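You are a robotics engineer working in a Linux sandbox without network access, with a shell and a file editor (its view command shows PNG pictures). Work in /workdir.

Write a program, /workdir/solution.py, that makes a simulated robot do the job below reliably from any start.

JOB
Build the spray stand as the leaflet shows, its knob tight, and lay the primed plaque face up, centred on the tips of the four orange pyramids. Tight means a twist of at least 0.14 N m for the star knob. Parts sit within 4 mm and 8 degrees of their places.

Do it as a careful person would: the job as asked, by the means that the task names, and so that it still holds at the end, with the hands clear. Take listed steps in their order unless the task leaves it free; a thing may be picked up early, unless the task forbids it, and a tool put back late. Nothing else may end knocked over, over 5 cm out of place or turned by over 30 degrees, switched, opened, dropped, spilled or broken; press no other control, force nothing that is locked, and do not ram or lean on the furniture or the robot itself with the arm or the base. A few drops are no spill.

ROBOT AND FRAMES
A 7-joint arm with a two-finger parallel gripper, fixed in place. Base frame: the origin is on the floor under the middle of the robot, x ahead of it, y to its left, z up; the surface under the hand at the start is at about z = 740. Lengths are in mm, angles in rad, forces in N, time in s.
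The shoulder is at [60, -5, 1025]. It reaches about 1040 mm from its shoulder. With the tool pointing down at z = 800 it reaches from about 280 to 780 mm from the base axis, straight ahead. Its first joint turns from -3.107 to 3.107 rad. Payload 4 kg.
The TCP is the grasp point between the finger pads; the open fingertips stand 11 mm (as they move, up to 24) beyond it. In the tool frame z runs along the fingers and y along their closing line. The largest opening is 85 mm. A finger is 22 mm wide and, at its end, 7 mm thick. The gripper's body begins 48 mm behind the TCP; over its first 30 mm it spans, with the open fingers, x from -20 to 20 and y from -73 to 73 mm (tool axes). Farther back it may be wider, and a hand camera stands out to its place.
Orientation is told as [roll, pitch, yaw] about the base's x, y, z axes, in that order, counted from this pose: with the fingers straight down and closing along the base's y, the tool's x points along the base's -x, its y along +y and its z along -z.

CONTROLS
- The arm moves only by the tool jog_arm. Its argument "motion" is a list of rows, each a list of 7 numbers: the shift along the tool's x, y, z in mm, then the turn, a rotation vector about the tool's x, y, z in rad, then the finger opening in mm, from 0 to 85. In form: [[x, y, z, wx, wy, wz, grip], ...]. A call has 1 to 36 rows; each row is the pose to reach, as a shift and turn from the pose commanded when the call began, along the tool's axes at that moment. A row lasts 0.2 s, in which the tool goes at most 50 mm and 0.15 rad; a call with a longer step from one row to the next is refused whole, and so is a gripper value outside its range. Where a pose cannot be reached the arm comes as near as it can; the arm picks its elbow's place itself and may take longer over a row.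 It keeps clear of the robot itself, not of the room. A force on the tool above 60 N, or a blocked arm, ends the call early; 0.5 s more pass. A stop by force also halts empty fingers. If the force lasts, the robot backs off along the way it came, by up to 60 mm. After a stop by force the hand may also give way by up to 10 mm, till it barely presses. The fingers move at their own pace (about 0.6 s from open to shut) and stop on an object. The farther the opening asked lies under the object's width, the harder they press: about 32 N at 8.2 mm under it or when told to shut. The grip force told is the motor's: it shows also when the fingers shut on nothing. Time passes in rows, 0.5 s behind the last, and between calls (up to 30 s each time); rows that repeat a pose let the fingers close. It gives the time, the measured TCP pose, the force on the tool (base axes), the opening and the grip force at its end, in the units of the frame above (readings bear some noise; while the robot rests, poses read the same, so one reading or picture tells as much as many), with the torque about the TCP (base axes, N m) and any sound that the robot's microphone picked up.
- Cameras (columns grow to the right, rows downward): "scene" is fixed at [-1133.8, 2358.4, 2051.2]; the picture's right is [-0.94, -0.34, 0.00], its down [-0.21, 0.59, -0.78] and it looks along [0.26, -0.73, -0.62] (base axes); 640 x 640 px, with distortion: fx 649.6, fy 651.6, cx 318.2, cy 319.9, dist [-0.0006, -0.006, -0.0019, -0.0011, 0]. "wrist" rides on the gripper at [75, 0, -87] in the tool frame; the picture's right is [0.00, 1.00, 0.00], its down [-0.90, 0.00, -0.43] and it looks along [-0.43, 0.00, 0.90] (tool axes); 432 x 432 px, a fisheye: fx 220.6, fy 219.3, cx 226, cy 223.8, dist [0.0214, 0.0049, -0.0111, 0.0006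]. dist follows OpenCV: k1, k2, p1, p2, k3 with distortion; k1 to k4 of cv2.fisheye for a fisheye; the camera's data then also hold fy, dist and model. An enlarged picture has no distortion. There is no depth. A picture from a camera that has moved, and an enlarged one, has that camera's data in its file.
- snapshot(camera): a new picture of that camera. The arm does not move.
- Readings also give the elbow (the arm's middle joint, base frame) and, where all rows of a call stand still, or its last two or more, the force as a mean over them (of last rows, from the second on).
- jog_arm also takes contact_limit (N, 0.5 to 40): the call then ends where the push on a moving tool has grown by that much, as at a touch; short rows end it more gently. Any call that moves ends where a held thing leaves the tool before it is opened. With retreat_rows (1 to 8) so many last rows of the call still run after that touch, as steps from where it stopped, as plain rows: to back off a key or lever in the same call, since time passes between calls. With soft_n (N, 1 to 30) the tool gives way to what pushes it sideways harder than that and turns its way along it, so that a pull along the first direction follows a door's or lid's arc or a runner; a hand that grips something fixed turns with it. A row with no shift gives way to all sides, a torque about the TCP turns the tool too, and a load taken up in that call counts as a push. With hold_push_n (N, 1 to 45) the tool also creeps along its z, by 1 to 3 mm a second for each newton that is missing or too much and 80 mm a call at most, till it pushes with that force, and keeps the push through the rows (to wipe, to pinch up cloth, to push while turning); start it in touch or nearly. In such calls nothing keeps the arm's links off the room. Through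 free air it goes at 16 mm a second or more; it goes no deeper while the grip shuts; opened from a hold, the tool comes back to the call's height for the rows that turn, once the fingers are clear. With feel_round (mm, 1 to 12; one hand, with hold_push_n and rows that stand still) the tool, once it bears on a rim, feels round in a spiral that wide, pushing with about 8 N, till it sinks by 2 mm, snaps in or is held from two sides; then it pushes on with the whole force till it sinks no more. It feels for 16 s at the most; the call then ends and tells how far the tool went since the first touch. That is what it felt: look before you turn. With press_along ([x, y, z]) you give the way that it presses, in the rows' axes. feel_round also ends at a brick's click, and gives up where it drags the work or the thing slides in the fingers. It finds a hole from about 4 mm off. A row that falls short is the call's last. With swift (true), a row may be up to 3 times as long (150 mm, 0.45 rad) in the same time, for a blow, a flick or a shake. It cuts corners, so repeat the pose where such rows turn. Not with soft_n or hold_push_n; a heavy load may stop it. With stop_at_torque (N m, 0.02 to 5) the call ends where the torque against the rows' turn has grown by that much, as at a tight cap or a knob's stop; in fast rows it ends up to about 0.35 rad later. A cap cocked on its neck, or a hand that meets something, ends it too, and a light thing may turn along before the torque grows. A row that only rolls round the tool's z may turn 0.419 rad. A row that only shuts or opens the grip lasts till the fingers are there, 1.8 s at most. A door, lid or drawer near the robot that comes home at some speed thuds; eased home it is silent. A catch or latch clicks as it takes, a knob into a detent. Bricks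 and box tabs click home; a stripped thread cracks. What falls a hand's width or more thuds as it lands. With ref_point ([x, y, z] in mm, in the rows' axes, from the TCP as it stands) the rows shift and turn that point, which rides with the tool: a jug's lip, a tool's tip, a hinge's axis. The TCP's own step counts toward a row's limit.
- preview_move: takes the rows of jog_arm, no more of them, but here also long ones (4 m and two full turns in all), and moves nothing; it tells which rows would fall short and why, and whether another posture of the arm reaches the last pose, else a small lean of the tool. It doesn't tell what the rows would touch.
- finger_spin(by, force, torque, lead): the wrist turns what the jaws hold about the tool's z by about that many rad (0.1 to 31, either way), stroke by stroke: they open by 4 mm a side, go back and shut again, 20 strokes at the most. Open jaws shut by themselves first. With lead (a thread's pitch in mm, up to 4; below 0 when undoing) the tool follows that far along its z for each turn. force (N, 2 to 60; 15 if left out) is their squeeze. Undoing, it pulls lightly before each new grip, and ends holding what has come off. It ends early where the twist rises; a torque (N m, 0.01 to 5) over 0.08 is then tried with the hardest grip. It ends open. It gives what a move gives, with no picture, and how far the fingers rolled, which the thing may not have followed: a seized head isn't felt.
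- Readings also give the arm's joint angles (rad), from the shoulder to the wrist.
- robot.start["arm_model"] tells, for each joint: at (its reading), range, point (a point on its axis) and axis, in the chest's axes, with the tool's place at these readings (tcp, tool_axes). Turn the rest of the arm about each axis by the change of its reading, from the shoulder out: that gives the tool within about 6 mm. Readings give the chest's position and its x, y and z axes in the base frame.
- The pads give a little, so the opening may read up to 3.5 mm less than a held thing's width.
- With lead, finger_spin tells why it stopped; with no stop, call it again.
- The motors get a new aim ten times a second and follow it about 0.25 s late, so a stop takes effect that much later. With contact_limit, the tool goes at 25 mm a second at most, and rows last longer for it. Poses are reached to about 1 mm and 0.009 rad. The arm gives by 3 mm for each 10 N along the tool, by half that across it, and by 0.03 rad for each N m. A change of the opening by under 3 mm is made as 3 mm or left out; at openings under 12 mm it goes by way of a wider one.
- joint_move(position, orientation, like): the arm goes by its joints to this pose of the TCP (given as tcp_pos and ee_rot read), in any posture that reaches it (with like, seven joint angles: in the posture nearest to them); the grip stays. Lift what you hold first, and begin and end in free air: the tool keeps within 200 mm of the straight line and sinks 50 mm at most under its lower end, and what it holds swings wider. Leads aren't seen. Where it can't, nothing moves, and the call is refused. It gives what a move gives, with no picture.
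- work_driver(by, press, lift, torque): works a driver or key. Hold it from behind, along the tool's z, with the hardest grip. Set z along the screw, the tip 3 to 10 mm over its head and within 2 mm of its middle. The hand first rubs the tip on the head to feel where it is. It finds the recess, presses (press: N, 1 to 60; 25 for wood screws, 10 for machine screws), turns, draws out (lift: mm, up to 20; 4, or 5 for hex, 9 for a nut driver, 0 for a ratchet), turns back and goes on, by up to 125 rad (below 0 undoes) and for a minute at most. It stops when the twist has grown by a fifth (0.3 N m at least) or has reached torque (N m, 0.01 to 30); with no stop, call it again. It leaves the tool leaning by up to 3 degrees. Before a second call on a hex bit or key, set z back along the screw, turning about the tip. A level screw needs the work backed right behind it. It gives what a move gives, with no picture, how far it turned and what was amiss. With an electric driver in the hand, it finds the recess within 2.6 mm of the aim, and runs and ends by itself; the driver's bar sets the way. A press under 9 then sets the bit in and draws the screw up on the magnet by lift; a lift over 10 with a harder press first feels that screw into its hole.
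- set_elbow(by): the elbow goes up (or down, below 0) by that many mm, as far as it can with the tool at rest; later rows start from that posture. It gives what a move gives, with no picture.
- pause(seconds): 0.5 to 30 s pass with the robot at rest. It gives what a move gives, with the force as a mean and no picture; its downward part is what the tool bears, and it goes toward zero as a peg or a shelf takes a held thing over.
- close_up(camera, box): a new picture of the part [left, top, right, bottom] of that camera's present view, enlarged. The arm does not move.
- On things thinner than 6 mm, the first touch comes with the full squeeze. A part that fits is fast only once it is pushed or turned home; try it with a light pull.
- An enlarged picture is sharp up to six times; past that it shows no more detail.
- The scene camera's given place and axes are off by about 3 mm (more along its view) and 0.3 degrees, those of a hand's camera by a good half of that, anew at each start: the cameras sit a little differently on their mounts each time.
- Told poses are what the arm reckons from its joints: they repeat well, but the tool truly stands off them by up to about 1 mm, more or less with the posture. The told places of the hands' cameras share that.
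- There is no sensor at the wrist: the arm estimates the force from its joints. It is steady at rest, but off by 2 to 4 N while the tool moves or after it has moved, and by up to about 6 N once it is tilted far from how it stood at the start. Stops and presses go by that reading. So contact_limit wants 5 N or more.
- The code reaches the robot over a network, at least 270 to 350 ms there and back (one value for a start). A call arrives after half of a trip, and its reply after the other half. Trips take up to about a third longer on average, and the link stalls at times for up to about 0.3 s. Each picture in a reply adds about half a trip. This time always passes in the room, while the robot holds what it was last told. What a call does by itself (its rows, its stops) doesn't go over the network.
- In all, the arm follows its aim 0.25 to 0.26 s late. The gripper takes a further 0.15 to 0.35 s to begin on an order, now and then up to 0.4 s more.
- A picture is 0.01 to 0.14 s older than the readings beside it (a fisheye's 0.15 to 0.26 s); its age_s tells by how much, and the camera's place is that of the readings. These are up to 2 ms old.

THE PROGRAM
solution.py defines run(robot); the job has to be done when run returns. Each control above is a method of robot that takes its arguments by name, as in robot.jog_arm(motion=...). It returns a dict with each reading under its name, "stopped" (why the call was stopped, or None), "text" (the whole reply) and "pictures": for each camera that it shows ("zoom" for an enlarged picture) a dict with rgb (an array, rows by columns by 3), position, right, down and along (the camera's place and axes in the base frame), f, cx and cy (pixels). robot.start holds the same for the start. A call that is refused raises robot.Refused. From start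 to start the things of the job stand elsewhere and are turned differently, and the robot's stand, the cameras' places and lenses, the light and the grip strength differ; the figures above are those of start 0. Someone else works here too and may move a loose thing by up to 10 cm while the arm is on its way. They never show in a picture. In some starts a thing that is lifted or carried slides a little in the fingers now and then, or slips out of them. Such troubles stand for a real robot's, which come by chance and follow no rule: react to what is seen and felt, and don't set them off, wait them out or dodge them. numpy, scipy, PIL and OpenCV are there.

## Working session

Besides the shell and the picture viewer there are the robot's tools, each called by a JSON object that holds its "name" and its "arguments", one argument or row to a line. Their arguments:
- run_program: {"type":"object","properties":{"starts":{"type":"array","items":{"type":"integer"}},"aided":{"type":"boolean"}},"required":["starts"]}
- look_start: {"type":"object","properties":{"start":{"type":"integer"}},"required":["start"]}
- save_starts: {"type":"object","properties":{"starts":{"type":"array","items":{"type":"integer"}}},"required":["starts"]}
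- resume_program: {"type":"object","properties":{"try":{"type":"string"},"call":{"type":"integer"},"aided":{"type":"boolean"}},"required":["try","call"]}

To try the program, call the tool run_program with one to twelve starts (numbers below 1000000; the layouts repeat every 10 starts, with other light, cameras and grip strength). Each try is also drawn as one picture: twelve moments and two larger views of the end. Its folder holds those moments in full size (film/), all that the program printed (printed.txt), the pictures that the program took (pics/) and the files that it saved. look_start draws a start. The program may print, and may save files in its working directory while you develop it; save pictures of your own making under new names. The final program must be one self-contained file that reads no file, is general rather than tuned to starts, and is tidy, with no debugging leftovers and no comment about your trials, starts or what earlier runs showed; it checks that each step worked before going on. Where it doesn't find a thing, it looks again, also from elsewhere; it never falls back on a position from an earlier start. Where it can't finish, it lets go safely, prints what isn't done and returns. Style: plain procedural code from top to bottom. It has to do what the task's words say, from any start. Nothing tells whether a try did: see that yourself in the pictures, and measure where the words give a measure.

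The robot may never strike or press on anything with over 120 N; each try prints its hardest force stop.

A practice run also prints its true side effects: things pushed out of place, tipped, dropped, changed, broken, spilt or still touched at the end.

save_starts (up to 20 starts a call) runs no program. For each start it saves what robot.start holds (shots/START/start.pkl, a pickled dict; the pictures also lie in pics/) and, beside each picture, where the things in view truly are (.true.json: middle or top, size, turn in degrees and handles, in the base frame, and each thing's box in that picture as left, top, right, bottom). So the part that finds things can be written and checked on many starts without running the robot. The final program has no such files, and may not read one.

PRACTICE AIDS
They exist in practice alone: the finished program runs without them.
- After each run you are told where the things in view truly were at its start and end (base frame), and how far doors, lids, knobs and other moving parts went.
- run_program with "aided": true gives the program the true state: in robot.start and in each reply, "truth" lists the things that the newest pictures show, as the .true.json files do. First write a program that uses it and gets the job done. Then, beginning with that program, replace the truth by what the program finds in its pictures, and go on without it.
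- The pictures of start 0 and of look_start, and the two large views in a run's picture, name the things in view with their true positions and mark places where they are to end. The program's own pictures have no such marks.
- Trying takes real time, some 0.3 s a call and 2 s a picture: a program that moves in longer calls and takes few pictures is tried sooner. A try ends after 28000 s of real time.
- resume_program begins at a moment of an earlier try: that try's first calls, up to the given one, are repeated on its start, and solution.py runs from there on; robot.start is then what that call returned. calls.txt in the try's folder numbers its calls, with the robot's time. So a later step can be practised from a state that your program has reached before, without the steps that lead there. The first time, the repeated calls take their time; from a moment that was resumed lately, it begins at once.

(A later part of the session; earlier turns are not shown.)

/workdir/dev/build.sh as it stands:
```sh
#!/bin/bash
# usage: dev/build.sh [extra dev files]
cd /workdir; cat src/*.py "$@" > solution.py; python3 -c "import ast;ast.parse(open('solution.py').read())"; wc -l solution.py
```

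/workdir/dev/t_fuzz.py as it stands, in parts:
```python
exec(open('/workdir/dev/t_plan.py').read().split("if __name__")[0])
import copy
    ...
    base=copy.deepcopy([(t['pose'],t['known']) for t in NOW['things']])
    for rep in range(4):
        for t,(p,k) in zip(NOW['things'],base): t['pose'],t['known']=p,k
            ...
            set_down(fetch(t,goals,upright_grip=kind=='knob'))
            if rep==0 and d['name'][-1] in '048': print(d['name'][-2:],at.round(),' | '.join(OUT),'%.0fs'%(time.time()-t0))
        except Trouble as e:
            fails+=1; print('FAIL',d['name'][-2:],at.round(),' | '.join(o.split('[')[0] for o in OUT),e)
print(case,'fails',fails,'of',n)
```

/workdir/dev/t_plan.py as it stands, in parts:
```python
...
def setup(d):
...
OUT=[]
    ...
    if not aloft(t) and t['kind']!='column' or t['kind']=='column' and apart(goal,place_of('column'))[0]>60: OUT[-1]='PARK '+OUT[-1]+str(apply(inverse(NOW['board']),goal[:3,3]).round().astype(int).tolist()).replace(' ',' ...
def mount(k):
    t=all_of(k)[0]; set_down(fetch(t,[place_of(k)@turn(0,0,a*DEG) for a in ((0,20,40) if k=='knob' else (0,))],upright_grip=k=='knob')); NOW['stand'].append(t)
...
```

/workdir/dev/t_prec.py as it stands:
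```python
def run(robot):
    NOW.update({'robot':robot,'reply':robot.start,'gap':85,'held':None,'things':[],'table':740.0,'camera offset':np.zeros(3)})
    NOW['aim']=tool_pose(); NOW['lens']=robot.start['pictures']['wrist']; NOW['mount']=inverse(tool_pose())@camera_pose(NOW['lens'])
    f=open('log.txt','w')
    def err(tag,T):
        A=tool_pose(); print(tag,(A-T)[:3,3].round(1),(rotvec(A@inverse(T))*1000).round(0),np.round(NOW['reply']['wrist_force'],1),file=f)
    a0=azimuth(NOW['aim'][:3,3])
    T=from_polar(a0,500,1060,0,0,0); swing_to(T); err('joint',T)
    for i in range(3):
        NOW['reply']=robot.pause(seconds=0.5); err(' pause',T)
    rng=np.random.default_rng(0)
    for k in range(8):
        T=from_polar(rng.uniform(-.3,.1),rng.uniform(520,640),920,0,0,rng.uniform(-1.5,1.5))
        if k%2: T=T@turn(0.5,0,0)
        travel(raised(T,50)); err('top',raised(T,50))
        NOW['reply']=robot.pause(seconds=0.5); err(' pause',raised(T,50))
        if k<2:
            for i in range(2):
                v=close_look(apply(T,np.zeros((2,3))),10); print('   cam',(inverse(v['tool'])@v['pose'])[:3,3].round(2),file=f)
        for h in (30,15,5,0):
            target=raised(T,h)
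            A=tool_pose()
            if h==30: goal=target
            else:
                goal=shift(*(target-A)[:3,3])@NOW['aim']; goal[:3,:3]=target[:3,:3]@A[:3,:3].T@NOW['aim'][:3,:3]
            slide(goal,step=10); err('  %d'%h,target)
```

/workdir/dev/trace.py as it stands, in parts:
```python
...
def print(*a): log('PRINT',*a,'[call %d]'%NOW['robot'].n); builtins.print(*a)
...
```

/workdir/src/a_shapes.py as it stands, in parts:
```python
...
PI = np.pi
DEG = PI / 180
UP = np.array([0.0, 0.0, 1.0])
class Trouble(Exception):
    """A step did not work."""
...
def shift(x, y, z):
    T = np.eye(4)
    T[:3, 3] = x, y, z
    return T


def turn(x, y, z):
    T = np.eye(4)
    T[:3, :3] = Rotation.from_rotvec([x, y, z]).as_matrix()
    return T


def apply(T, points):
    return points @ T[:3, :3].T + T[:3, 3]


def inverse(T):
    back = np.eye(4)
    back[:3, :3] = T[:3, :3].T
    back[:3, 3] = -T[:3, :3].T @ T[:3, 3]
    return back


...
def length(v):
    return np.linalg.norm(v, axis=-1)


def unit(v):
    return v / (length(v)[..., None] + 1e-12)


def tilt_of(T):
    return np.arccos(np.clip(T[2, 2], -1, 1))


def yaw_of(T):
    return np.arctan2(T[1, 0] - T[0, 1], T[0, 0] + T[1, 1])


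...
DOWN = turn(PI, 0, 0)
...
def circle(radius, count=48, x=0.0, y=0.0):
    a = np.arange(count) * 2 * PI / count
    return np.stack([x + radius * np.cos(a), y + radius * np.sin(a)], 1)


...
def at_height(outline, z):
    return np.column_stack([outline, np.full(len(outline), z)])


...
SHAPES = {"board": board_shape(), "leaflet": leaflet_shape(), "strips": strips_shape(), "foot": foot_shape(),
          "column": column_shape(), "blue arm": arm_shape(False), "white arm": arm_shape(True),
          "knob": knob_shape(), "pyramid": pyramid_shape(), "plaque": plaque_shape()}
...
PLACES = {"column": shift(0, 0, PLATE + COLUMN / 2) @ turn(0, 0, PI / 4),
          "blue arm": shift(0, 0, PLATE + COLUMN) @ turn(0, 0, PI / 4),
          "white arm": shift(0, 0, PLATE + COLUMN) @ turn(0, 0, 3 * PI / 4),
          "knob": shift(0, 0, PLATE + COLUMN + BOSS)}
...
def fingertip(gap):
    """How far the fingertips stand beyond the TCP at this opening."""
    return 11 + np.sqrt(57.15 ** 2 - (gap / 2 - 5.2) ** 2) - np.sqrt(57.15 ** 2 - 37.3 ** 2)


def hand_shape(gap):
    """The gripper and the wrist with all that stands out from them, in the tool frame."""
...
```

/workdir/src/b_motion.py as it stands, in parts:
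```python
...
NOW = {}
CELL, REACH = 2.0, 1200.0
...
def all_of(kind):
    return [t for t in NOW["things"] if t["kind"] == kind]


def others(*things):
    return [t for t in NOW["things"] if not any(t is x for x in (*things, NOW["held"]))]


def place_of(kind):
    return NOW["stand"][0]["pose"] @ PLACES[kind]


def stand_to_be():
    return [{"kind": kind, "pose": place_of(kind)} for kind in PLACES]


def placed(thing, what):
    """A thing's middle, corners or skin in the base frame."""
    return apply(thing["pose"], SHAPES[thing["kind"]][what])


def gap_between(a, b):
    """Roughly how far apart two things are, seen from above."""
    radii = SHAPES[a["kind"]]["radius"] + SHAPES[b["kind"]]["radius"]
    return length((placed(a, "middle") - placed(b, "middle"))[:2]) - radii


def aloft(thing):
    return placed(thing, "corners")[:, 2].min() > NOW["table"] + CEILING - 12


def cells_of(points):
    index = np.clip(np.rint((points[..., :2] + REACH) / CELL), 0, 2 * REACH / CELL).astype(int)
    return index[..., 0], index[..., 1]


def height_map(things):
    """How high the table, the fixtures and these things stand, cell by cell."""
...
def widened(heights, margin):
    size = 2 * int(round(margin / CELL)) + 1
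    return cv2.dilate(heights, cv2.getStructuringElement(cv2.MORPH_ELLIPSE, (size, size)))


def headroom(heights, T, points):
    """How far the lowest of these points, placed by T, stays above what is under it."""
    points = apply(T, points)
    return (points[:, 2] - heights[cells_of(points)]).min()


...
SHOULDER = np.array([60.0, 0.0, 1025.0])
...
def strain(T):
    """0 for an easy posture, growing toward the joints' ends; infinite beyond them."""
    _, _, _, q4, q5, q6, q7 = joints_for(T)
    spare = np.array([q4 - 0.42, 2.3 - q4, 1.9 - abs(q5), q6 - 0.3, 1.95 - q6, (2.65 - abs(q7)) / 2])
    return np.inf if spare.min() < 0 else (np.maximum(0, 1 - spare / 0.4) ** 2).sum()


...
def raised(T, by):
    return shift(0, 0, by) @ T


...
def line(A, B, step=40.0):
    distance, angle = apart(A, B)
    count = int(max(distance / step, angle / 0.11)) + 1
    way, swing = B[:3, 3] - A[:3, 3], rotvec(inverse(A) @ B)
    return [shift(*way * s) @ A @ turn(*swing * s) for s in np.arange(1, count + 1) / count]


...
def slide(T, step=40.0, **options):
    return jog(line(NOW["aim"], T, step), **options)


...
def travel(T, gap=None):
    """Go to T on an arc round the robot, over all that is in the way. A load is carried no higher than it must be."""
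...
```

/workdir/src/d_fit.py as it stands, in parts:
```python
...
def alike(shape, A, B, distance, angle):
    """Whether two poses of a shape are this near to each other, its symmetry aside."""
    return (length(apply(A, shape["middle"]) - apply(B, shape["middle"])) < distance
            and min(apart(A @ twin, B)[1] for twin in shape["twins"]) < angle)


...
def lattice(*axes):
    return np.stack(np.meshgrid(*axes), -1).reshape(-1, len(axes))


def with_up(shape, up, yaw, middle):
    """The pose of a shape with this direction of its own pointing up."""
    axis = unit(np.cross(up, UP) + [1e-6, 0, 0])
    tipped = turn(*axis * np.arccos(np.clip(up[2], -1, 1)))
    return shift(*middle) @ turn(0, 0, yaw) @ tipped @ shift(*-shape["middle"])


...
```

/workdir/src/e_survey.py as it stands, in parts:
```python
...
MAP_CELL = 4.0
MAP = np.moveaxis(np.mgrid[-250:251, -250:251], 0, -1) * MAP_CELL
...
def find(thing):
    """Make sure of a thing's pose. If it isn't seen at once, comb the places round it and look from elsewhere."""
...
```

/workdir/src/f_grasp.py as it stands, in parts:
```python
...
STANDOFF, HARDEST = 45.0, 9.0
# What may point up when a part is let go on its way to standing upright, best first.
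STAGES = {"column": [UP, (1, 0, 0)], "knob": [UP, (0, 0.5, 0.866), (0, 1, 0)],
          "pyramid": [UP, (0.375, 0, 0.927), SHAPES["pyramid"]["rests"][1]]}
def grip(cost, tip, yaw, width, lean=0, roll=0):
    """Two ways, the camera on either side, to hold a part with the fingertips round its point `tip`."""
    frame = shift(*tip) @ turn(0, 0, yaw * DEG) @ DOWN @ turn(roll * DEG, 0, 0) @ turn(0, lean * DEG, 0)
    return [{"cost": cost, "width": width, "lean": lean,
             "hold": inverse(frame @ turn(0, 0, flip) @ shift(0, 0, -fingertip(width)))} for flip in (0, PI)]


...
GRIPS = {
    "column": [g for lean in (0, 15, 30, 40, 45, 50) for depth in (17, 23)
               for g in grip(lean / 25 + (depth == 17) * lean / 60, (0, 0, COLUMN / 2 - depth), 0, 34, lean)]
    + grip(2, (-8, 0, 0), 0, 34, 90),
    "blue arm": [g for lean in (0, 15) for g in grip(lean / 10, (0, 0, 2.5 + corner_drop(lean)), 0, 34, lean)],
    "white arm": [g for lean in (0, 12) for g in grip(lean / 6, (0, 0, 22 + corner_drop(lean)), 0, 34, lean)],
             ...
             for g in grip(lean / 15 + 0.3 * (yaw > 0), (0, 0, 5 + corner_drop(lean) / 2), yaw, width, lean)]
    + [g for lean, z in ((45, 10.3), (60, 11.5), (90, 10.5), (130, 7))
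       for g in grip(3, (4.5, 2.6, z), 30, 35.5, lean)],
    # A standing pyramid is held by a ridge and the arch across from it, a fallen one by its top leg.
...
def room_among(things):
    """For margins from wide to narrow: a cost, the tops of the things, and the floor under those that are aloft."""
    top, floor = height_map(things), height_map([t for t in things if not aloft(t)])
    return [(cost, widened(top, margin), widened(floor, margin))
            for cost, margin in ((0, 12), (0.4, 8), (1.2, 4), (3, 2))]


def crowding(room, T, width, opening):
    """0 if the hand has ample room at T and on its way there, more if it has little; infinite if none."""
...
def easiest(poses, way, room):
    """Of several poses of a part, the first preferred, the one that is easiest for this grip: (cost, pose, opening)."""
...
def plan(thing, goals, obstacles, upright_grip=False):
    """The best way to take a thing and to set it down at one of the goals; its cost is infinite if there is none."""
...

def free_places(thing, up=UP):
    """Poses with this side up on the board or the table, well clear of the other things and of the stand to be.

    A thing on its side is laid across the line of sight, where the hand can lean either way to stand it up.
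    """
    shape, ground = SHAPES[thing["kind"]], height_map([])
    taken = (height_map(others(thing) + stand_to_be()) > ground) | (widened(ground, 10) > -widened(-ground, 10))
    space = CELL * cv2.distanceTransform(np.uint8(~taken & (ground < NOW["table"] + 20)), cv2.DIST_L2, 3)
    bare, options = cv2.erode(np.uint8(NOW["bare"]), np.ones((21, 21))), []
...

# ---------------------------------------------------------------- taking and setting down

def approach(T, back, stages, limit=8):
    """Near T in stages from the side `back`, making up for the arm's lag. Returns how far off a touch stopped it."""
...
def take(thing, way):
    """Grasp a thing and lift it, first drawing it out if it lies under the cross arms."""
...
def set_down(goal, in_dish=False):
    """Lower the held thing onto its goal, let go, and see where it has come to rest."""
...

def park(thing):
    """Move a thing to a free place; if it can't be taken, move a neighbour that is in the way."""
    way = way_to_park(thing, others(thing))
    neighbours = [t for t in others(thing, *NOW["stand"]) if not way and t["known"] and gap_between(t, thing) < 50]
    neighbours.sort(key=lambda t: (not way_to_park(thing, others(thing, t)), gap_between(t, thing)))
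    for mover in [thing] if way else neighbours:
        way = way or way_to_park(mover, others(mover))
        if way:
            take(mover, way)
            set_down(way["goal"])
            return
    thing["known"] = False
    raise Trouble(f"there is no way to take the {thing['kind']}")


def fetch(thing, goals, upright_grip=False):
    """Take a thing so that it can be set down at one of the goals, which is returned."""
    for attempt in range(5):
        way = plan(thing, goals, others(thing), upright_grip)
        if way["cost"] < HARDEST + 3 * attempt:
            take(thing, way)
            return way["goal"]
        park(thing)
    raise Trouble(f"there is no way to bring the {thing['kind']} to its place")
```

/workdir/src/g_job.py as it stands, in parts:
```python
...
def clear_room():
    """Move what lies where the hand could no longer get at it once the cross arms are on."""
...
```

```bash
cd /workdir && kill -- -$(cat /tmp/bash_jobs.1000/2eb46cde4479/pid) 2>/dev/null; python3 - <<'EOF'
def sub(path, old, new, count=1):
    s=open(path).read(); assert s.count(old)>=1, (path, old[:60]); open(path,'w').write(s.replace(old,new,count))
F='src/f_grasp.py'
sub(F,'"knob": [UP, (0, 0.5, 0.866), (0, 1, 0)],','"knob": [UP, (0, 0.5, 0.866), (0, 1, 0), -UP],')
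sub(F,'''    + [g for lean, z in ((45, 10.3), (60, 11.5), (90, 10.5), (130, 7))
       for g in grip(3, (4.5, 2.6, z), 30, 35.5, lean)],''','''    + [g for lean, z in ((45, 10.3), (60, 11.5), (90, 10.5), (130, 7))
       for g in grip(3, (4.5, 2.6, z), 30, 35.5, lean)] + grip(3, (0, 0, 11.5), 30, 35.5, 180),''')
s=open(F).read()
a=s.index('def free_places('); b=s.index('# ---------------------------------------------------------------- taking and setting down')
s=s[:a]+'''def distance_from(cells):
    return CELL * cv2.distanceTransform(np.uint8(~cells), cv2.DIST_L2, 3)


def awkwardness(place, clearance):
    """How poorly a place suits a loose thing: it is best in the open and at an easy reach."""
    return abs(length((place - SHOULDER)[:2]) - 540) / 100 + 60 / np.clip(clearance, 6, 50)


def free_places(thing, up=UP):
    """Poses with this side up on the board or the table, well clear of the other things and of the stand to be."""
    shape, ground = SHAPES[thing["kind"]], height_map([])
    uneven = (widened(ground, 10) > -widened(-ground, 10)) | (ground > NOW["table"] + 20)
    space = distance_from(uneven | (height_map(others(thing) + stand_to_be()) > ground))
    bare, options = cv2.erode(np.uint8(NOW["bare"]), np.ones((21, 21))), []
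    rest = with_up(shape, np.array(up), 0, np.zeros(3))
    rest = raised(rest, -apply(rest, shape["corners"])[:, 2].min())
    turned = [turn(0, 0, yaw_of(NOW["board"]) + k * PI / 4) @ rest for k in range(8)]
    turned = [T for k, T in enumerate(turned) if not any(alike(shape, T, U, 1, 0.1) for U in turned[:k])]
    for x, y in lattice(np.arange(-480, 481, 20), np.arange(-280, 101, 20)):
        place = apply(NOW["board"], np.array([x, y, 0]))
        place[2] = ground[cells_of(place)]
        cell = tuple(np.clip(np.rint((place[:2] - MAP[0, 0]) / MAP_CELL).astype(int), 0, len(MAP) - 1))
        if space[cells_of(place)] > 15 and (place[2] > NOW["table"] + 5 or bare[cell]):
            poses = [shift(*place) @ T for T in turned]
            clear = np.array([space[cells_of(apply(T, shape["corners"]))].min() for T in poses])
            if clear.max() > 6:
                cost = length(place - thing["pose"][:3, 3]) / 200 + awkwardness(place, clear.max())
                options.append((cost, place, [T for T, c in zip(poses, clear) if c > max(6, clear.max() - 15)]))
    chosen = []
    for option in sorted(options, key=lambda o: o[0]):
        if len(chosen) < 6 and all(length(option[1] - other[1]) > 55 for other in chosen):
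            chosen.append(option)
    return [T for _, _, poses in chosen for T in poses]


def way_to_park(thing, obstacles):
    """A plan to move a thing to a free place, upright or as nearly so as can be; None if there is none.

    It is laid on its side only so that the hand can then lean over to stand it up.
    """
    twins, room = SHAPES[thing["kind"]]["twins"], room_among(obstacles)
    leaning = [way for way in GRIPS[thing["kind"]] if 40 <= abs(way["lean"]) <= 65]
    for up in STAGES.get(thing["kind"], [UP]):
        if up[2] < 1 and tilt_of(thing["pose"]) < np.arccos(up[2]) - 0.3:
            break
        goals = free_places(thing, up)
        if abs(up[2]) < 0.5:
            goals = [T for T in goals if any(easiest([T @ t for t in twins], way, room)[0] < 3 for way in leaning)]
        way = plan(thing, goals, obstacles)
        if way["cost"] < np.inf:
            return way
    return None


def way_to_push(thing, obstacles):
    """Tool poses between which the shut fingertips push a thing toward the open; None if there are none."""
    skin, middle = placed(thing, "skin"), placed(thing, "middle")
    room, room_before = room_among(obstacles), room_among(obstacles + [thing])
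    _, top, floor = room[-1]
    space = distance_from(top > skin[:, 2].min() + 18)
    frames = [turn(0, 0, side) @ turn(lean * DEG, 0, 0) @ turn(0, 0, heading) @ DOWN @ shift(0, 0, -fingertip(0))
              for lean in (0, 12, 25, 40, 55) for side in np.arange(12 if lean else 1) * PI / 6
              for heading in np.arange(8) * PI / 4]
    frames = [raised(T, -apply(T, hand_shape(0)["skin"])[:, 2].min()) for T in frames]
    frames = [(strain(shift(*middle) @ T) + 2 * (1 + T[2, 2]), T) for T in frames]
    options = []
    for way in at_height(circle(1, 16), 0):
        steps = np.arange(15, 91, 15)
        free = np.cumprod([headroom(top if aloft(thing) else floor, shift(*s * way), skin) > -3 for s in steps])
        ahead = skin[np.abs((skin - middle) @ np.cross(way, UP)) < 18]
        start = middle + (((ahead - middle) @ way).min() - 17) * way
        for run in steps[free > 0][1::2]:
            gain = [awkwardness(p, 10 + space[cells_of(p)]) for p in (middle, middle + run * way)] @ np.array([1, -1])
            options += [(cost + height / 8 + 3 * max(0, -T[:3, 2] @ way) - min(gain, 4),
                         shift(*start[:2], skin[:, 2].min() + height) @ T, (run + 10) * way)
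                        for cost, T in frames for height in (3.5, 13) if gain > 0.3 and cost < np.inf]
    for _, T, run in sorted(options, key=lambda o: o[0]):
        if crowding(room_before[-2:], T, 0, 0) < np.inf and all(
                crowding(room[-2:], U, 0, 0) + strain(U) < np.inf for U in line(shift(*run) @ T, T, 12)):
            return T, shift(*run) @ T
    return None


'''+s[b:]
a=s.index('def park('); b=s.index('def fetch(')
s=s[:a]+'''def push(thing, start, end):
    travel(raised(start @ shift(0, 0, -STANDOFF), 25), 0)
    thing["known"] = False
    if not slide(start @ shift(0, 0, -STANDOFF), contact_limit=8) and approach(start, -start[:3, 2], (12, 0)) < 6:
        approach(end, unit((start - end)[:3, 3]), (0,))
    run = (NOW["aim"] - start)[:3, 3] * [1, 1, 0]
    slide(shift(*-6 * unit(run)) @ NOW["aim"])
    slide(NOW["aim"] @ shift(0, 0, -STANDOFF), 15)
    thing["pose"] = shift(*run - 10 * unit(run)) @ thing["pose"]
    find(thing)


def park(thing):
    """Move a thing to a free place. If it can't be taken, push it into the open or move what is in the way."""
    neighbours = [t for t in others(thing, *NOW["stand"]) if t["known"] and gap_between(t, thing) < 60]
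    for mover in [thing] + sorted(neighbours, key=lambda t: gap_between(t, thing)):
        without = others(thing, mover)
        if mover is not thing and not (way_to_park(thing, without) or way_to_push(thing, without)):
            continue
        way = way_to_park(mover, others(mover))
        if way:
            take(mover, way)
            return set_down(way["goal"])
        way = way_to_push(mover, others(mover))
        if way:
            return push(mover, *way)
    thing["known"] = False
    raise Trouble(f"there is no way to take the {thing['kind']}")


'''+s[b:]
s=s.replace("for attempt in range(5):\n        way = plan(thing, goals","for attempt in range(7):\n        way = plan(thing, goals")
open(F,'w').write(s)
sub('src/b_motion.py','2.3 - q4','2.45 - q4')
EOF
cat >> dev/t_plan.py <<'EOF'
EOF
python3 - <<'EOF'
s=open('/workdir/dev/t_plan.py').read()
s=s.replace("def mount(k):","""def push(t,a,b):
    run=(b-a)[:3,3]; OUT.append('PUSH %s %s tilt%.0f'%(t['kind'][:3],(NOW['board'][:3,:3].T@run).round().astype(int)[:2],np.arccos(-a[2,2])/DEG)); t['pose']=shift(*run-10*unit(run))@t['pose']
    gap=headroom(height_map([]),t['pose'],SHAPES[t['kind']]['corners']); t['pose']=raised(t['pose'],-gap*(gap<20))
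def mount(k):""")
open('/workdir/dev/t_plan.py','w').write(s)
s=open('/workdir/dev/t_fuzz.py').read()
s=s.replace("range(4):","range(2):").replace("rep==0 and d['name'][-1] in '048'","'PUSH' in ''.join(OUT) and rep==0").replace("' | '.join(OUT),","' | '.join(o.split('[')[0] if 'PARK' in o else o for o in OUT),").replace("for o in OUT),e)","for o in OUT),e,'%.0fs'%(time.time()-t0))")
open('/workdir/dev/t_fuzz.py','w').write(s)
EOF
export OMP_NUM_THREADS=1 OPENBLAS_NUM_THREADS=1; timeout 500 python3 -u dev/t_fuzz.py pyramid,1,ground > /tmp/f1.txt 2>&1 & timeout 500 python3 -u dev/t_fuzz.py knob,0,ground > /tmp/f2.txt 2>&1; wait; cut -c1-190 /tmp/f1.txt /tmp/f2.txt
```

```text
FAIL 20 [ 68. 112.  12.] PUSH pyr  | PUSH pyr  there is no way to take the pyramid 5s
FAIL 20 [-30. 140.  12.]  there is no way to take the pyramid 1s
21 [94. 81. 12.] PUSH pyr [ 0 40] tilt40 | PUSH pyr [ 37 -15] tilt12 | PUSH pyr [   0 -100] tilt25 | PARK pyr 6.4 l-90 | PARK pyr 4.3 l-65 | pyr 1.2 l0 6s
23 [  16. -100.   12.] PUSH pyr [100   0] tilt55 | PUSH pyr [28 28] tilt0 | PARK pyr 0.7 l0 | PUSH pyr [28 28] tilt0 | PARK pyr 4.7 l-110 | PARK pyr 4.6 l-65 | pyr 0.9 l0 10s
FAIL 24 [ 44. -92.  12.] PUSH pyr  | PARK pyr 0.3 l0 | PARK pyr 0.3 l0 | PARK pyr 0.3 l0 | PARK pyr 0.3 l0 | PARK pyr 0.3 l0 | PARK pyr 0.3 l0 there is no way to bring the pyramid to its pla
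FAIL 26 [ 38. 100.  12.]  there is no way to take the pyramid 5s
FAIL 27 [ 34. 115.  12.]  there is no way to take the pyramid 6s
28 [  74. -125.   12.] PUSH pyr [-65 -27] tilt0 | PARK pyr 3.7 l-110 | PARK pyr 3.7 l-65 | pyr 1.1 l0 4s
FAIL 29 [109.  90.  12.] PUSH pyr  there is no way to take the pyramid 5s
FAIL 29 [-103.  130.   12.]  there is no way to take the pyramid 3s
pyramid,1,ground fails 7 of 20
FAIL 20 [ 68. 112.  10.]  there is no way to take the knob 11s
21 [94. 81. 10.] PUSH kno [ 0 70] tilt55 | PARK kno 1.8 l15 | kno 0.3 l0 5s
23 [  16. -100.   10.] PUSH kno [100   0] tilt55 | kno 3.3 l0 3s
FAIL 27 [ 38. 100.  10.]  there is no way to take the knob 8s
FAIL 28 [-58. 105.  10.]  there is no way to take the knob 4s
FAIL 28 [169.  -5.  10.] PARK kno 1.1 l15 | PARK kno 1.1 l15 | PARK kno 1.1 l15 | PARK kno 1.1 l15 | PARK kno 1.1 l15 | PARK kno 1.1 l15 | PARK kno 1.1 l15 there is no way to bring the knob 
knob,0,ground fails 4 of 20
```

```bash
cd /workdir && cat > /tmp/t.py <<'EOF'
exec(open('/workdir/dev/t_plan.py').read().split("if __name__")[0])
d=[d for d in D if d['name'].endswith('28')][0]
setup(d)
for k in list(PLACES)[:3]:
    if 'arm' in k: clear_room()
    mount(k)
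t=all_of('knob')[0]; F=NOW['stand'][0]['pose']
print(OUT, [(x['kind'],apply(inverse(NOW['board']),x['pose'][:3,3]).round()) for x in NOW['things']])
t['pose']=shift(*F[:3,3])@NOW['board']@inverse(shift(*NOW['board'][:3,3]))@np.eye(4)
t['pose']=shift(*(F[:3,3]+NOW['board'][:3,:3]@[169,-5,0]))
goals=[place_of('knob')@turn(0,0,a*DEG) for a in (0,20,40)]
for i in range(3):
    OUT.clear(); w=plan(t,goals,others(t),True); print(w['cost']); park(t); print(OUT,t['pose'][:3,3],tilt_of(t['pose']))
EOF
python3 /tmp/t.py; sed -n '/^def set_down/,/^def push/p' dev/t_plan.py
```

```text
['col 1.2 l0', 'PARK pyr 0.3 l0[180,-240,-15]', 'blu 1.3 l0', 'whi 1.4 l0'] [('white arm', array([ 0.,  0., 60.])), ('blue arm', array([ 0.,  0., 60.])), ('pyramid', array([-161.,   37.,    0.])), ('pyramid', array([-155.,  -71.,    0.])), ('pyramid', array([ 180., -240.,  -15.])), ('foot', array([0., 0., 0.])), ('pyramid', array([ 159., -136.,    0.])), ('plaque', array([310.,  45.,  20.])), ('column', array([ 0.,  0., 35.])), ('knob', array([ 350., -153.,    0.]))]
inf
['PARK kno 1.1 l15[160,-20,0]'] [ 245.72 -683.99  755.  ] 0.0
inf
['PARK kno 1.1 l15[160,-20,0]'] [ 245.72 -683.99  755.  ] 0.0
inf
['PARK kno 1.1 l15[160,-20,0]'] [ 245.72 -683.99  755.  ] 0.0
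def set_down(goal,in_dish=False):
    t=NOW['taken']; t['pose']=goal
    if 0.1<tilt_of(goal)<0.6: t['pose']=shift(*goal[:3,3])@turn(0,0,yaw_of(goal)); t['pose']=raised(t['pose'],-headroom(height_map([]),t['pose'],SHAPES[t['kind']]['corners']))
    if not aloft(t) and t['kind']!='column' or t['kind']=='column' and apart(goal,place_of('column'))[0]>60: OUT[-1]='PARK '+OUT[-1]+str(apply(inverse(NOW['board']),goal[:3,3]).round().astype(int).tolist()).replace(' ','')
def push(t,a,b):
```

```bash
cd /workdir && python3 - <<'EOF'
def sub(path, old, new, count=1):
    s=open(path).read(); assert s.count(old)>=1, (path, old[:60]); open(path,'w').write(s.replace(old,new,count))
F='src/f_grasp.py'
sub(F,'''        if space[cells_of(place)] > 15 and (place[2] > NOW["table"] + 5 or bare[cell]):
''','''        distance = length((place - placed(thing, "middle"))[:2])
        if distance > 60 and space[cells_of(place)] > 15 and (place[2] > NOW["table"] + 5 or bare[cell]):
''')
sub(F,'''length(place - thing["pose"][:3, 3]) / 200 + awkwardness''','''distance / 200 + awkwardness''')
sub(F,'''    """A plan to move a thing to a free place, upright or as nearly so as can be; None if there is none.

    It is laid on its side only so that the hand can then lean over to stand it up.
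    """
    twins, room = SHAPES[thing["kind"]]["twins"], room_among(obstacles)
    leaning = [way for way in GRIPS[thing["kind"]] if 40 <= abs(way["lean"]) <= 65]
''','''    """A plan to move a thing to a free place, upright or as nearly so as can be; None if there is none.

    There it must be easy to take again: from above if it stands, else with the hand leaning over to stand it up.
    """
    twins, room = SHAPES[thing["kind"]]["twins"], room_among(obstacles + stand_to_be())
''')
sub(F,'''        goals = free_places(thing, up)
        if abs(up[2]) < 0.5:
            goals = [T for T in goals if any(easiest([T @ t for t in twins], way, room)[0] < 3 for way in leaning)]
        way = plan(thing, goals, obstacles)
''','''        goals = free_places(thing, up)
        if up[2] == 1 or up[2] < 0.5:
            least, most = (0, 0) if up[2] == 1 else (40, 65) if up[2] > -1 else (130, 130)
            ways = [way for way in GRIPS[thing["kind"]] if least <= abs(way["lean"]) <= most]
            goals = [T for T in goals if any(easiest([T @ t for t in twins], way, room)[0] < 2.5 for way in ways)]
        way = plan(thing, goals, obstacles)
''')
sub(F,"gap_between(t, thing) < 60]","gap_between(t, thing) < 90]")
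EOF
export OMP_NUM_THREADS=1 OPENBLAS_NUM_THREADS=1; sed -i 's/if abs(apply(inverse(NOW\[.board.\]),p)\[1\])>150: continue/if not -150<apply(inverse(NOW["board"]),p)[1]<80: continue/' dev/t_fuzz.py; (timeout 280 python3 -u dev/t_fuzz.py pyramid,1,ground 1;  timeout 280 python3 -u dev/t_plan.py; timeout 280 python3 -u dev/t_fuzz.py column,1,ground 1 ) > /tmp/f1.txt 2>&1 & (timeout 280 python3 -u dev/t_fuzz.py knob,2,dish 1; timeout 280 python3 -u dev/t_fuzz.py knob,1,ground 1) > /tmp/f2.txt 2>&1; wait; cat /tmp/f1.txt /tmp/f2.txt | grep -v "^2[0-9] \[" | cut -c1-210
```

```text
FAIL 21 [97. 24. 12.]  there is no way to take the pyramid 17s
FAIL 24 [85.  2. 12.]  there is no way to take the pyramid 9s
FAIL 28 [-108.   -2.   12.] PARK pyr 0.3 l0 | PUSH pyr  there is no way to take the pyramid 11s
FAIL 29 [112.  29.  12.] PUSH pyr  there is no way to take the pyramid 9s
pyramid,1,ground fails 4 of 20
20 col 1.2 l0 | PARK pyr 1.7 l0[-160,20,0] | PARK pyr 4.6 l0[180,-80,0] | blu 1.2 l0 | whi 1.2 l0 | kno 0.0 l0 | pyr 2.7 l0 | pyr 0.7 l0 | pyr 1.2 l0 | pyr 0.7 l0 | pla 1.2 l15 5s
21 col 1.2 l0 | PARK pyr 0.6 l0[180,-80,0] | PARK pyr 0.3 l0[-160,20,0] | blu 1.2 l0 | whi 1.2 l0 | kno 0.3 l0 | pyr 0.9 l0 | pyr 1.7 l0 | pyr 1.2 l0 | pyr 0.7 l0 | pla 1.2 l15 4s
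22 col 4.9 l50 | PARK pyr 1.3 l0[160,-80,0] | blu 1.2 l0 | whi 1.2 l0 | kno 0.0 l0 | pyr 0.7 l0 | pyr 0.7 l0 | pyr 1.1 l0 | pyr 0.7 l0 | pla 1.3 l15 3s
23 col 1.2 l0 | PARK pyr 0.3 l0[180,-80,0] | blu 1.2 l0 | whi 1.2 l0 | PARK kno 2.7 l15[380,-240,-15] | kno 0.0 l0 | pyr 1.2 l0 | pyr 1.9 l0 | pyr 1.2 l0 | pyr 0.7 l0 | pla 1.2 l15 4s
24 col 1.2 l0 | PARK pyr 0.3 l0[160,-80,0] | blu 1.2 l0 | whi 1.2 l0 | kno 2.8 l0 | pyr 0.7 l0 | pyr 1.4 l0 | pyr 1.3 l0 | pyr 0.7 l0 | pla 2.8 l30 3s
25 col 3.9 l40 | PARK pyr 0.3 l0[160,-60,0] | blu 1.2 l0 | whi 1.4 l0 | PARK kno 2.6 l15[420,-240,-15] | kno 0.0 l0 | pyr 2.5 l0 | pyr 0.9 l0 | pyr 0.8 l0 | pyr 1.3 l0 | pla 1.0 l0 4s
26 col 1.2 l0 | PARK pyr 0.3 l0[180,-80,0] | blu 1.2 l0 | whi 1.2 l0 | kno 3.5 l0 | pyr 0.7 l0 | pyr 1.2 l0 | pyr 1.2 l0 | pyr 0.7 l0 | pla 1.2 l15 3s
27 PARK col 2.0 l90[300,-280,2] | col 3.7 l40 | PARK pyr 0.3 l0[-160,20,0] | PARK pyr 1.1 l0[160,-80,0] | blu 1.2 l0 | whi 1.2 l0 | kno 1.5 l0 | pyr 4.1 l-15 | pyr 0.7 l0 | pyr 1.1 l0 | pyr 0.7 l0 | pla 1.3 l15
28 col 1.2 l0 | PARK pyr 0.3 l0[180,-240,-15] | blu 1.3 l0 | whi 1.4 l0 | PARK kno 1.1 l15[280,-280,-15] | kno 0.3 l0 | pyr 0.7 l0 | pyr 2.5 l0 | pyr 1.1 l0 | pyr 1.5 l0 | pla 2.8 l30 4s
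29 col 1.2 l0 | PARK pyr 0.3 l0[-460,-240,-15] | PARK pyr 0.3 l0[180,-80,0] | blu 1.2 l0 | whi 1.1 l0 | PARK kno 2.6 l15[280,-240,-15] | kno 0.0 l0 | pyr 0.7 l0 | pyr 3.3 l15 | pyr 2.4 l0 | pyr 1.1 l0 | pla 2.7
column,1,ground fails 0 of 20
knob,2,dish fails 0 of 20
FAIL 20 [ -67. -105.   16.] PUSH kno  there is no way to take the knob 3s
FAIL 23 [ 25. -94.  16.] PUSH kno  there is no way to take the knob 5s
FAIL 23 [103.  78.  16.] PUSH kno  | PUSH kno  | PARK pyr 0.8 l0 | PUSH kno  | PARK pyr 0.3 l0 | PUSH kno  | PARK kno 6.8 l130 there is no way to bring the knob to its place 16s
FAIL 24 [102.  65.  16.] PUSH kno  | PUSH kno  there is no way to take the knob 9s
FAIL 24 [85.  2. 16.]  there is no way to take the knob 7s
FAIL 25 [84. 29. 16.] PARK pla 1.4 l0 | PUSH kno  there is no way to take the knob 39s
FAIL 27 [ 82. -32.  16.] PARK pyr 0.3 l0 | PUSH kno  there is no way to take the knob 21s
FAIL 28 [109.  80.  16.] PUSH kno  there is no way to take the knob 8s
knob,1,ground fails 8 of 20
```

```bash
cd /workdir && python3 - <<'EOF'
def sub(path, old, new, count=1):
    s=open(path).read(); assert s.count(old)>=1, (path, old[:60]); open(path,'w').write(s.replace(old,new,count))
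F='src/f_grasp.py'
sub(F,'''def awkwardness(place, clearance):
    """How poorly a place suits a loose thing: it is best in the open and at an easy reach."""
    return abs(length((place - SHOULDER)[:2]) - 540) / 100 + 60 / np.clip(clearance, 6, 50)
''','''def stretch(place):
    """0 for a place at the easiest reach, more for one that is nearer or farther."""
    return abs(length((place - SHOULDER)[:2]) - 540) / 100
''')
sub(F,"awkwardness(place, clear.max())","stretch(place) + 60 / min(clear.max(), 50)")
sub(F,'''    space = distance_from(top > skin[:, 2].min() + 18)
''','''    space = np.minimum(distance_from(top > skin[:, 2].min() + 18), 90) / 25
''')
sub(F,'''            gain = [awkwardness(p, 10 + space[cells_of(p)]) for p in (middle, middle + run * way)] @ np.array([1, -1])
''','''            end = middle + run * way
            gain = space[cells_of(end)] - space[cells_of(middle)] + stretch(middle) - stretch(end)
''')
sub(F,"- min(gain, 4),","- gain,")
EOF
export OMP_NUM_THREADS=1 OPENBLAS_NUM_THREADS=1; (timeout 280 python3 -u dev/t_fuzz.py pyramid,1,ground 1) > /tmp/f1.txt 2>&1 & (timeout 280 python3 -u dev/t_fuzz.py knob,1,ground 1) > /tmp/f2.txt 2>&1; wait; cat /tmp/f1.txt /tmp/f2.txt | grep -v "^2[0-9] \[" | cut -c1-210; dev/build.sh dev/trace.py
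```

```text
FAIL 21 [97. 24. 12.]  there is no way to take the pyramid 16s
FAIL 22 [-82.  73.  12.] PUSH pyr  | PUSH pyr  there is no way to take the pyramid 6s
FAIL 23 [103.  78.  12.] PUSH pyr  | PUSH pyr  | PUSH pyr  | PARK pyr 1.1 l0 | PUSH pyr  | PARK pyr 2.6 l-110 | PARK pyr 3.3 l-65 there is no way to bring the pyramid to its place 12s
FAIL 23 [102.  65.  12.] PUSH pyr  | PUSH pyr  | PARK pla 1.3 l15 | PUSH pyr  | PUSH pyr  | PARK pyr 3.7 l-110 | PARK pyr 3.3 l-65 there is no way to bring the pyramid to its place 11s
FAIL 24 [85.  2. 12.]  there is no way to take the pyramid 9s
FAIL 26 [-92.  55.  12.] PUSH pyr  there is no way to take the pyramid 7s
pyramid,1,ground fails 6 of 20
FAIL 20 [ -67. -105.   16.] PUSH kno  there is no way to take the knob 3s
FAIL 23 [ 25. -94.  16.] PUSH kno  there is no way to take the knob 9s
FAIL 24 [85.  2. 16.]  there is no way to take the knob 7s
FAIL 25 [84. 29. 16.] PARK pla 1.4 l0 | PUSH kno  there is no way to take the knob 39s
FAIL 27 [-92.  55.  16.] PUSH kno  there is no way to take the knob 11s
FAIL 27 [ 82. -32.  16.] PARK pyr 0.3 l0 | PUSH kno  there is no way to take the knob 22s
FAIL 28 [109.  80.  16.]  there is no way to take the knob 7s
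knob,1,ground fails 7 of 20
1731 solution.py
```

{"name": "run_program", "arguments": {
  "starts": [30,34,35,36,37]
}}

```text
start 30: the program ran to its end; ended at 765 s after 319 calls; force stops 0; side effects: none; picture: runs/020_start30/film.png
truly, at the start (base frame, mm): square column middle [512.0, -385.0, 780.0], turned 33.0 degrees; blue cross arm middle [627.0, 205.0, 765.0], turned 0.0 degrees; white cross arm middle [627.0, 320.0, 771.0], turned 0.0 degrees; orange pyramid middle [552.0, 108.0, 778.0], turned 120.0 degrees; orange pyramid middle [448.0, -72.0, 767.0], turned 117.0 degrees; orange pyramid middle [766.0, -223.0, 778.0], turned -58.0 degrees; orange pyramid middle [690.0, 74.0, 778.0], turned 121.0 degrees; primed plaque middle [672.0, -360.0, 784.0], turned -90.0 degrees; star knob middle [431.0, -427.0, 749.0], turned 26.0 degrees; stand foot middle [627.0, -50.0, 807.0], turned -90.0 degrees
truly, at the end (base frame, mm): square column middle [627.0, -49.0, 790.0], turned -46.0 degrees; blue cross arm middle [627.0, -50.0, 825.0], turned -46.0 degrees; white cross arm middle [627.0, -49.0, 831.0], turned 45.0 degrees; orange pyramid middle [678.0, 7.0, 853.0], turned 150.0 degrees; orange pyramid middle [574.0, -111.0, 853.0], turned -92.0 degrees; orange pyramid middle [685.0, -113.0, 853.0], turned -91.0 degrees; orange pyramid middle [574.0, 2.0, 853.0], turned -90.0 degrees; primed plaque middle [628.0, -49.0, 886.0], turned -90.0 degrees; star knob middle [627.0, -50.0, 856.0], turned -110.0 degrees; stand foot middle [627.0, -50.0, 807.0], turned -90.0 degrees; spray kit board middle [627.0, -50.0, 757.0], turned -90.0 degrees
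Done: the stand is built, its knob is tight and the plaque lies on the pyramids.

start 34: the program ran to its end; ended at 716 s after 313 calls; force stops 0; side effects: none; picture: runs/020_start34/film.png
truly, at the start (base frame, mm): square column middle [505.0, -440.0, 780.0], turned -54.0 degrees; blue cross arm middle [627.0, 55.0, 765.0], turned 0.0 degrees; white cross arm middle [627.0, 170.0, 771.0], turned 0.0 degrees; orange pyramid middle [552.0, -42.0, 778.0], turned 120.0 degrees; orange pyramid middle [457.0, -223.0, 774.0], turned 66.0 degrees; orange pyramid middle [663.0, -330.0, 778.0], turned -108.0 degrees; orange pyramid middle [734.0, -54.0, 778.0], turned -121.0 degrees; primed plaque middle [672.0, -510.0, 784.0], turned -90.0 degrees; star knob middle [457.0, -521.0, 757.0], turned 109.0 degrees
truly, at the end (base frame, mm): square column middle [627.0, -201.0, 790.0], turned -135.0 degrees; blue cross arm middle [627.0, -201.0, 825.0], turned -45.0 degrees; white cross arm middle [627.0, -200.0, 831.0], turned 45.0 degrees; orange pyramid middle [565.0, -144.0, 853.0], turned 150.0 degrees; orange pyramid middle [678.0, -258.0, 853.0], turned 150.0 degrees; orange pyramid middle [565.0, -257.0, 853.0], turned 150.0 degrees; orange pyramid middle [678.0, -144.0, 853.0], turned 150.0 degrees; primed plaque middle [628.0, -200.0, 886.0], turned -90.0 degrees; star knob middle [627.0, -200.0, 856.0], turned 31.0 degrees; stand foot middle [627.0, -200.0, 807.0], turned -90.0 degrees; spray kit board middle [627.0, -200.0, 757.0], turned -90.0 degrees
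Done: the stand is built, its knob is tight and the plaque lies on the pyramids.

start 35: the program ran to its end; ended at 798 s after 353 calls; force stops 0; side effects: none; picture: runs/020_start35/film.png
truly, at the start (base frame, mm): square column middle [424.0, -335.0, 757.0], turned 110.0 degrees; blue cross arm middle [627.0, 255.0, 765.0], turned 0.0 degrees; white cross arm middle [627.0, 370.0, 771.0], turned 0.0 degrees; orange pyramid middle [552.0, 158.0, 778.0], turned 120.0 degrees; orange pyramid middle [504.0, 25.0, 778.0], turned -104.0 degrees; orange pyramid middle [752.0, -157.0, 778.0], turned 21.0 degrees; orange pyramid middle [762.0, -27.0, 778.0], turned -90.0 degrees; primed plaque middle [672.0, -310.0, 784.0], turned -90.0 degrees; star knob middle [523.0, -435.0, 753.0], turned -9.0 degrees
truly, at the end (base frame, mm): blue cross arm middle [627.0, 0.0, 825.0], turned -45.0 degrees; white cross arm middle [627.0, -1.0, 831.0], turned 45.0 degrees; orange pyramid middle [678.0, 56.0, 853.0], turned 149.0 degrees; orange pyramid middle [574.0, 51.0, 853.0], turned -90.0 degrees; orange pyramid middle [687.0, -52.0, 853.0], turned 30.0 degrees; orange pyramid middle [574.0, -52.0, 853.0], turned 30.0 degrees; primed plaque middle [628.0, 0.0, 886.0], turned -90.0 degrees; star knob middle [627.0, 0.0, 856.0], turned 34.0 degrees; stand foot middle [627.0, 0.0, 807.0], turned -90.0 degrees; spray kit board middle [627.0, 0.0, 757.0], turned -90.0 degrees
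Done: the stand is built, its knob is tight and the plaque lies on the pyramids.

start 36: the program ran to its end; ended at 939 s after 488 calls; force stops 0; side effects: none; picture: runs/020_start36/film.png
truly, at the start (base frame, mm): square column middle [438.0, -304.0, 765.0], turned -166.0 degrees; blue cross arm middle [627.0, 205.0, 765.0], turned 0.0 degrees; white cross arm middle [627.0, 320.0, 771.0], turned 0.0 degrees; orange pyramid middle [552.0, 108.0, 778.0], turned 120.0 degrees; orange pyramid middle [410.0, -105.0, 763.0], turned 141.0 degrees; orange pyramid middle [771.0, -84.0, 778.0], turned -81.0 degrees; orange pyramid middle [689.0, 70.0, 778.0], turned -75.0 degrees; primed plaque middle [672.0, -360.0, 784.0], turned -90.0 degrees; star knob middle [453.0, -436.0, 753.0], turned 88.0 degrees
truly, at the end (base frame, mm): square column middle [628.0, -50.0, 790.0], turned 135.0 degrees; blue cross arm middle [628.0, -50.0, 825.0], turned -45.0 degrees; white cross arm middle [408.0, -423.0, 756.0], turned -77.0 degrees; orange pyramid middle [552.0, 108.0, 778.0], turned 120.0 degrees; orange pyramid middle [410.0, -105.0, 763.0], turned 141.0 degrees; orange pyramid middle [771.0, -84.0, 778.0], turned -81.0 degrees; orange pyramid middle [649.0, 129.0, 778.0], turned -102.0 degrees; primed plaque middle [672.0, -360.0, 784.0], turned -90.0 degrees; star knob middle [453.0, -430.0, 753.0], turned 111.0 degrees; stand foot middle [627.0, -50.0, 807.0], turned -90.0 degrees; spray kit board middle [627.0, -50.0, 757.0], turned -90.0 degrees
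Setback: the white arm doesn't go over the post.
Setback: the white arm slipped in the fingers.
Setback: the fingers missed the white arm.
Setback: the fingers missed the white arm.
Setback: the fingers missed the white arm.
Setback: the fingers missed the white arm.
Setback: the fingers missed the white arm.
Setback: the fingers missed the white arm.
Setback: the fingers missed the white arm.
Setback: the fingers missed the white arm.
Setback: the fingers missed the white arm.
Setback: the fingers missed the white arm.
Setback: the fingers missed the white arm.
Setback: the fingers missed the white arm.
Setback: the fingers missed the white arm.
Setback: the fingers missed the white arm.
Setback: the fingers missed the white arm.
Setback: the fingers missed the white arm.
Setback: the fingers missed the white arm.
Setback: the fingers missed the white arm.
Not done: the white arm, the knob, the pyramids, the plaque could not be put in place.

start 37: the program ran to its end; ended at 773 s after 348 calls; force stops 0; side effects: none; picture: runs/020_start37/film.png
truly, at the start (base frame, mm): square column middle [410.0, -478.0, 757.0], turned -119.0 degrees; blue cross arm middle [627.0, 105.0, 765.0], turned 0.0 degrees; white cross arm middle [627.0, 220.0, 771.0], turned 0.0 degrees; orange pyramid middle [552.0, 8.0, 778.0], turned 120.0 degrees; orange pyramid middle [509.0, -108.0, 778.0], turned 15.0 degrees; orange pyramid middle [743.0, -277.0, 778.0], turned -167.0 degrees; orange pyramid middle [596.0, -269.0, 778.0], turned -148.0 degrees; primed plaque middle [672.0, -460.0, 784.0], turned -90.0 degrees; star knob middle [449.0, -373.0, 749.0], turned -50.0 degrees; stand foot middle [627.0, -150.0, 807.0], turned -90.0 degrees; spray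 kit board middle [627.0, -150.0, 757.0], turned -90.0 degrees
truly, at the end (base frame, mm): square column middle [627.0, -149.0, 790.0], turned -45.0 degrees; blue cross arm middle [627.0, -150.0, 825.0], turned -45.0 degrees; white cross arm middle [627.0, -150.0, 831.0], turned 45.0 degrees; orange pyramid middle [677.0, -94.0, 853.0], turned 150.0 degrees; orange pyramid middle [573.0, -212.0, 853.0], turned -90.0 degrees; orange pyramid middle [679.0, -206.0, 853.0], turned 150.0 degrees; orange pyramid middle [573.0, -88.0, 853.0], turned 30.0 degrees; primed plaque middle [629.0, -150.0, 886.0], turned -90.0 degrees; star knob middle [627.0, -150.0, 856.0], turned -107.0 degrees; stand foot middle [627.0, -150.0, 807.0], turned -90.0 degrees; spray kit board middle [627.0, -150.0, 757.0], turned -90.0 degrees
truly, parts that move: brown carton back bottom flap turns from 90 (shut) to 0 (open) degrees: 0 at the start, 0 to 0 on the way, 0 at the end; brown carton front bottom flap turns from 90 (shut) to 0 (open) degrees: 0 at the start, 0 to 0 on the way, 0 at the end; brown carton left bottom flap turns from 90 (shut) to 0 (open) degrees: 0 at the start, 0 to 0 on the way, 0 at the end
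Done: the stand is built, its knob is tight and the plaque lies on the pyramids.
```

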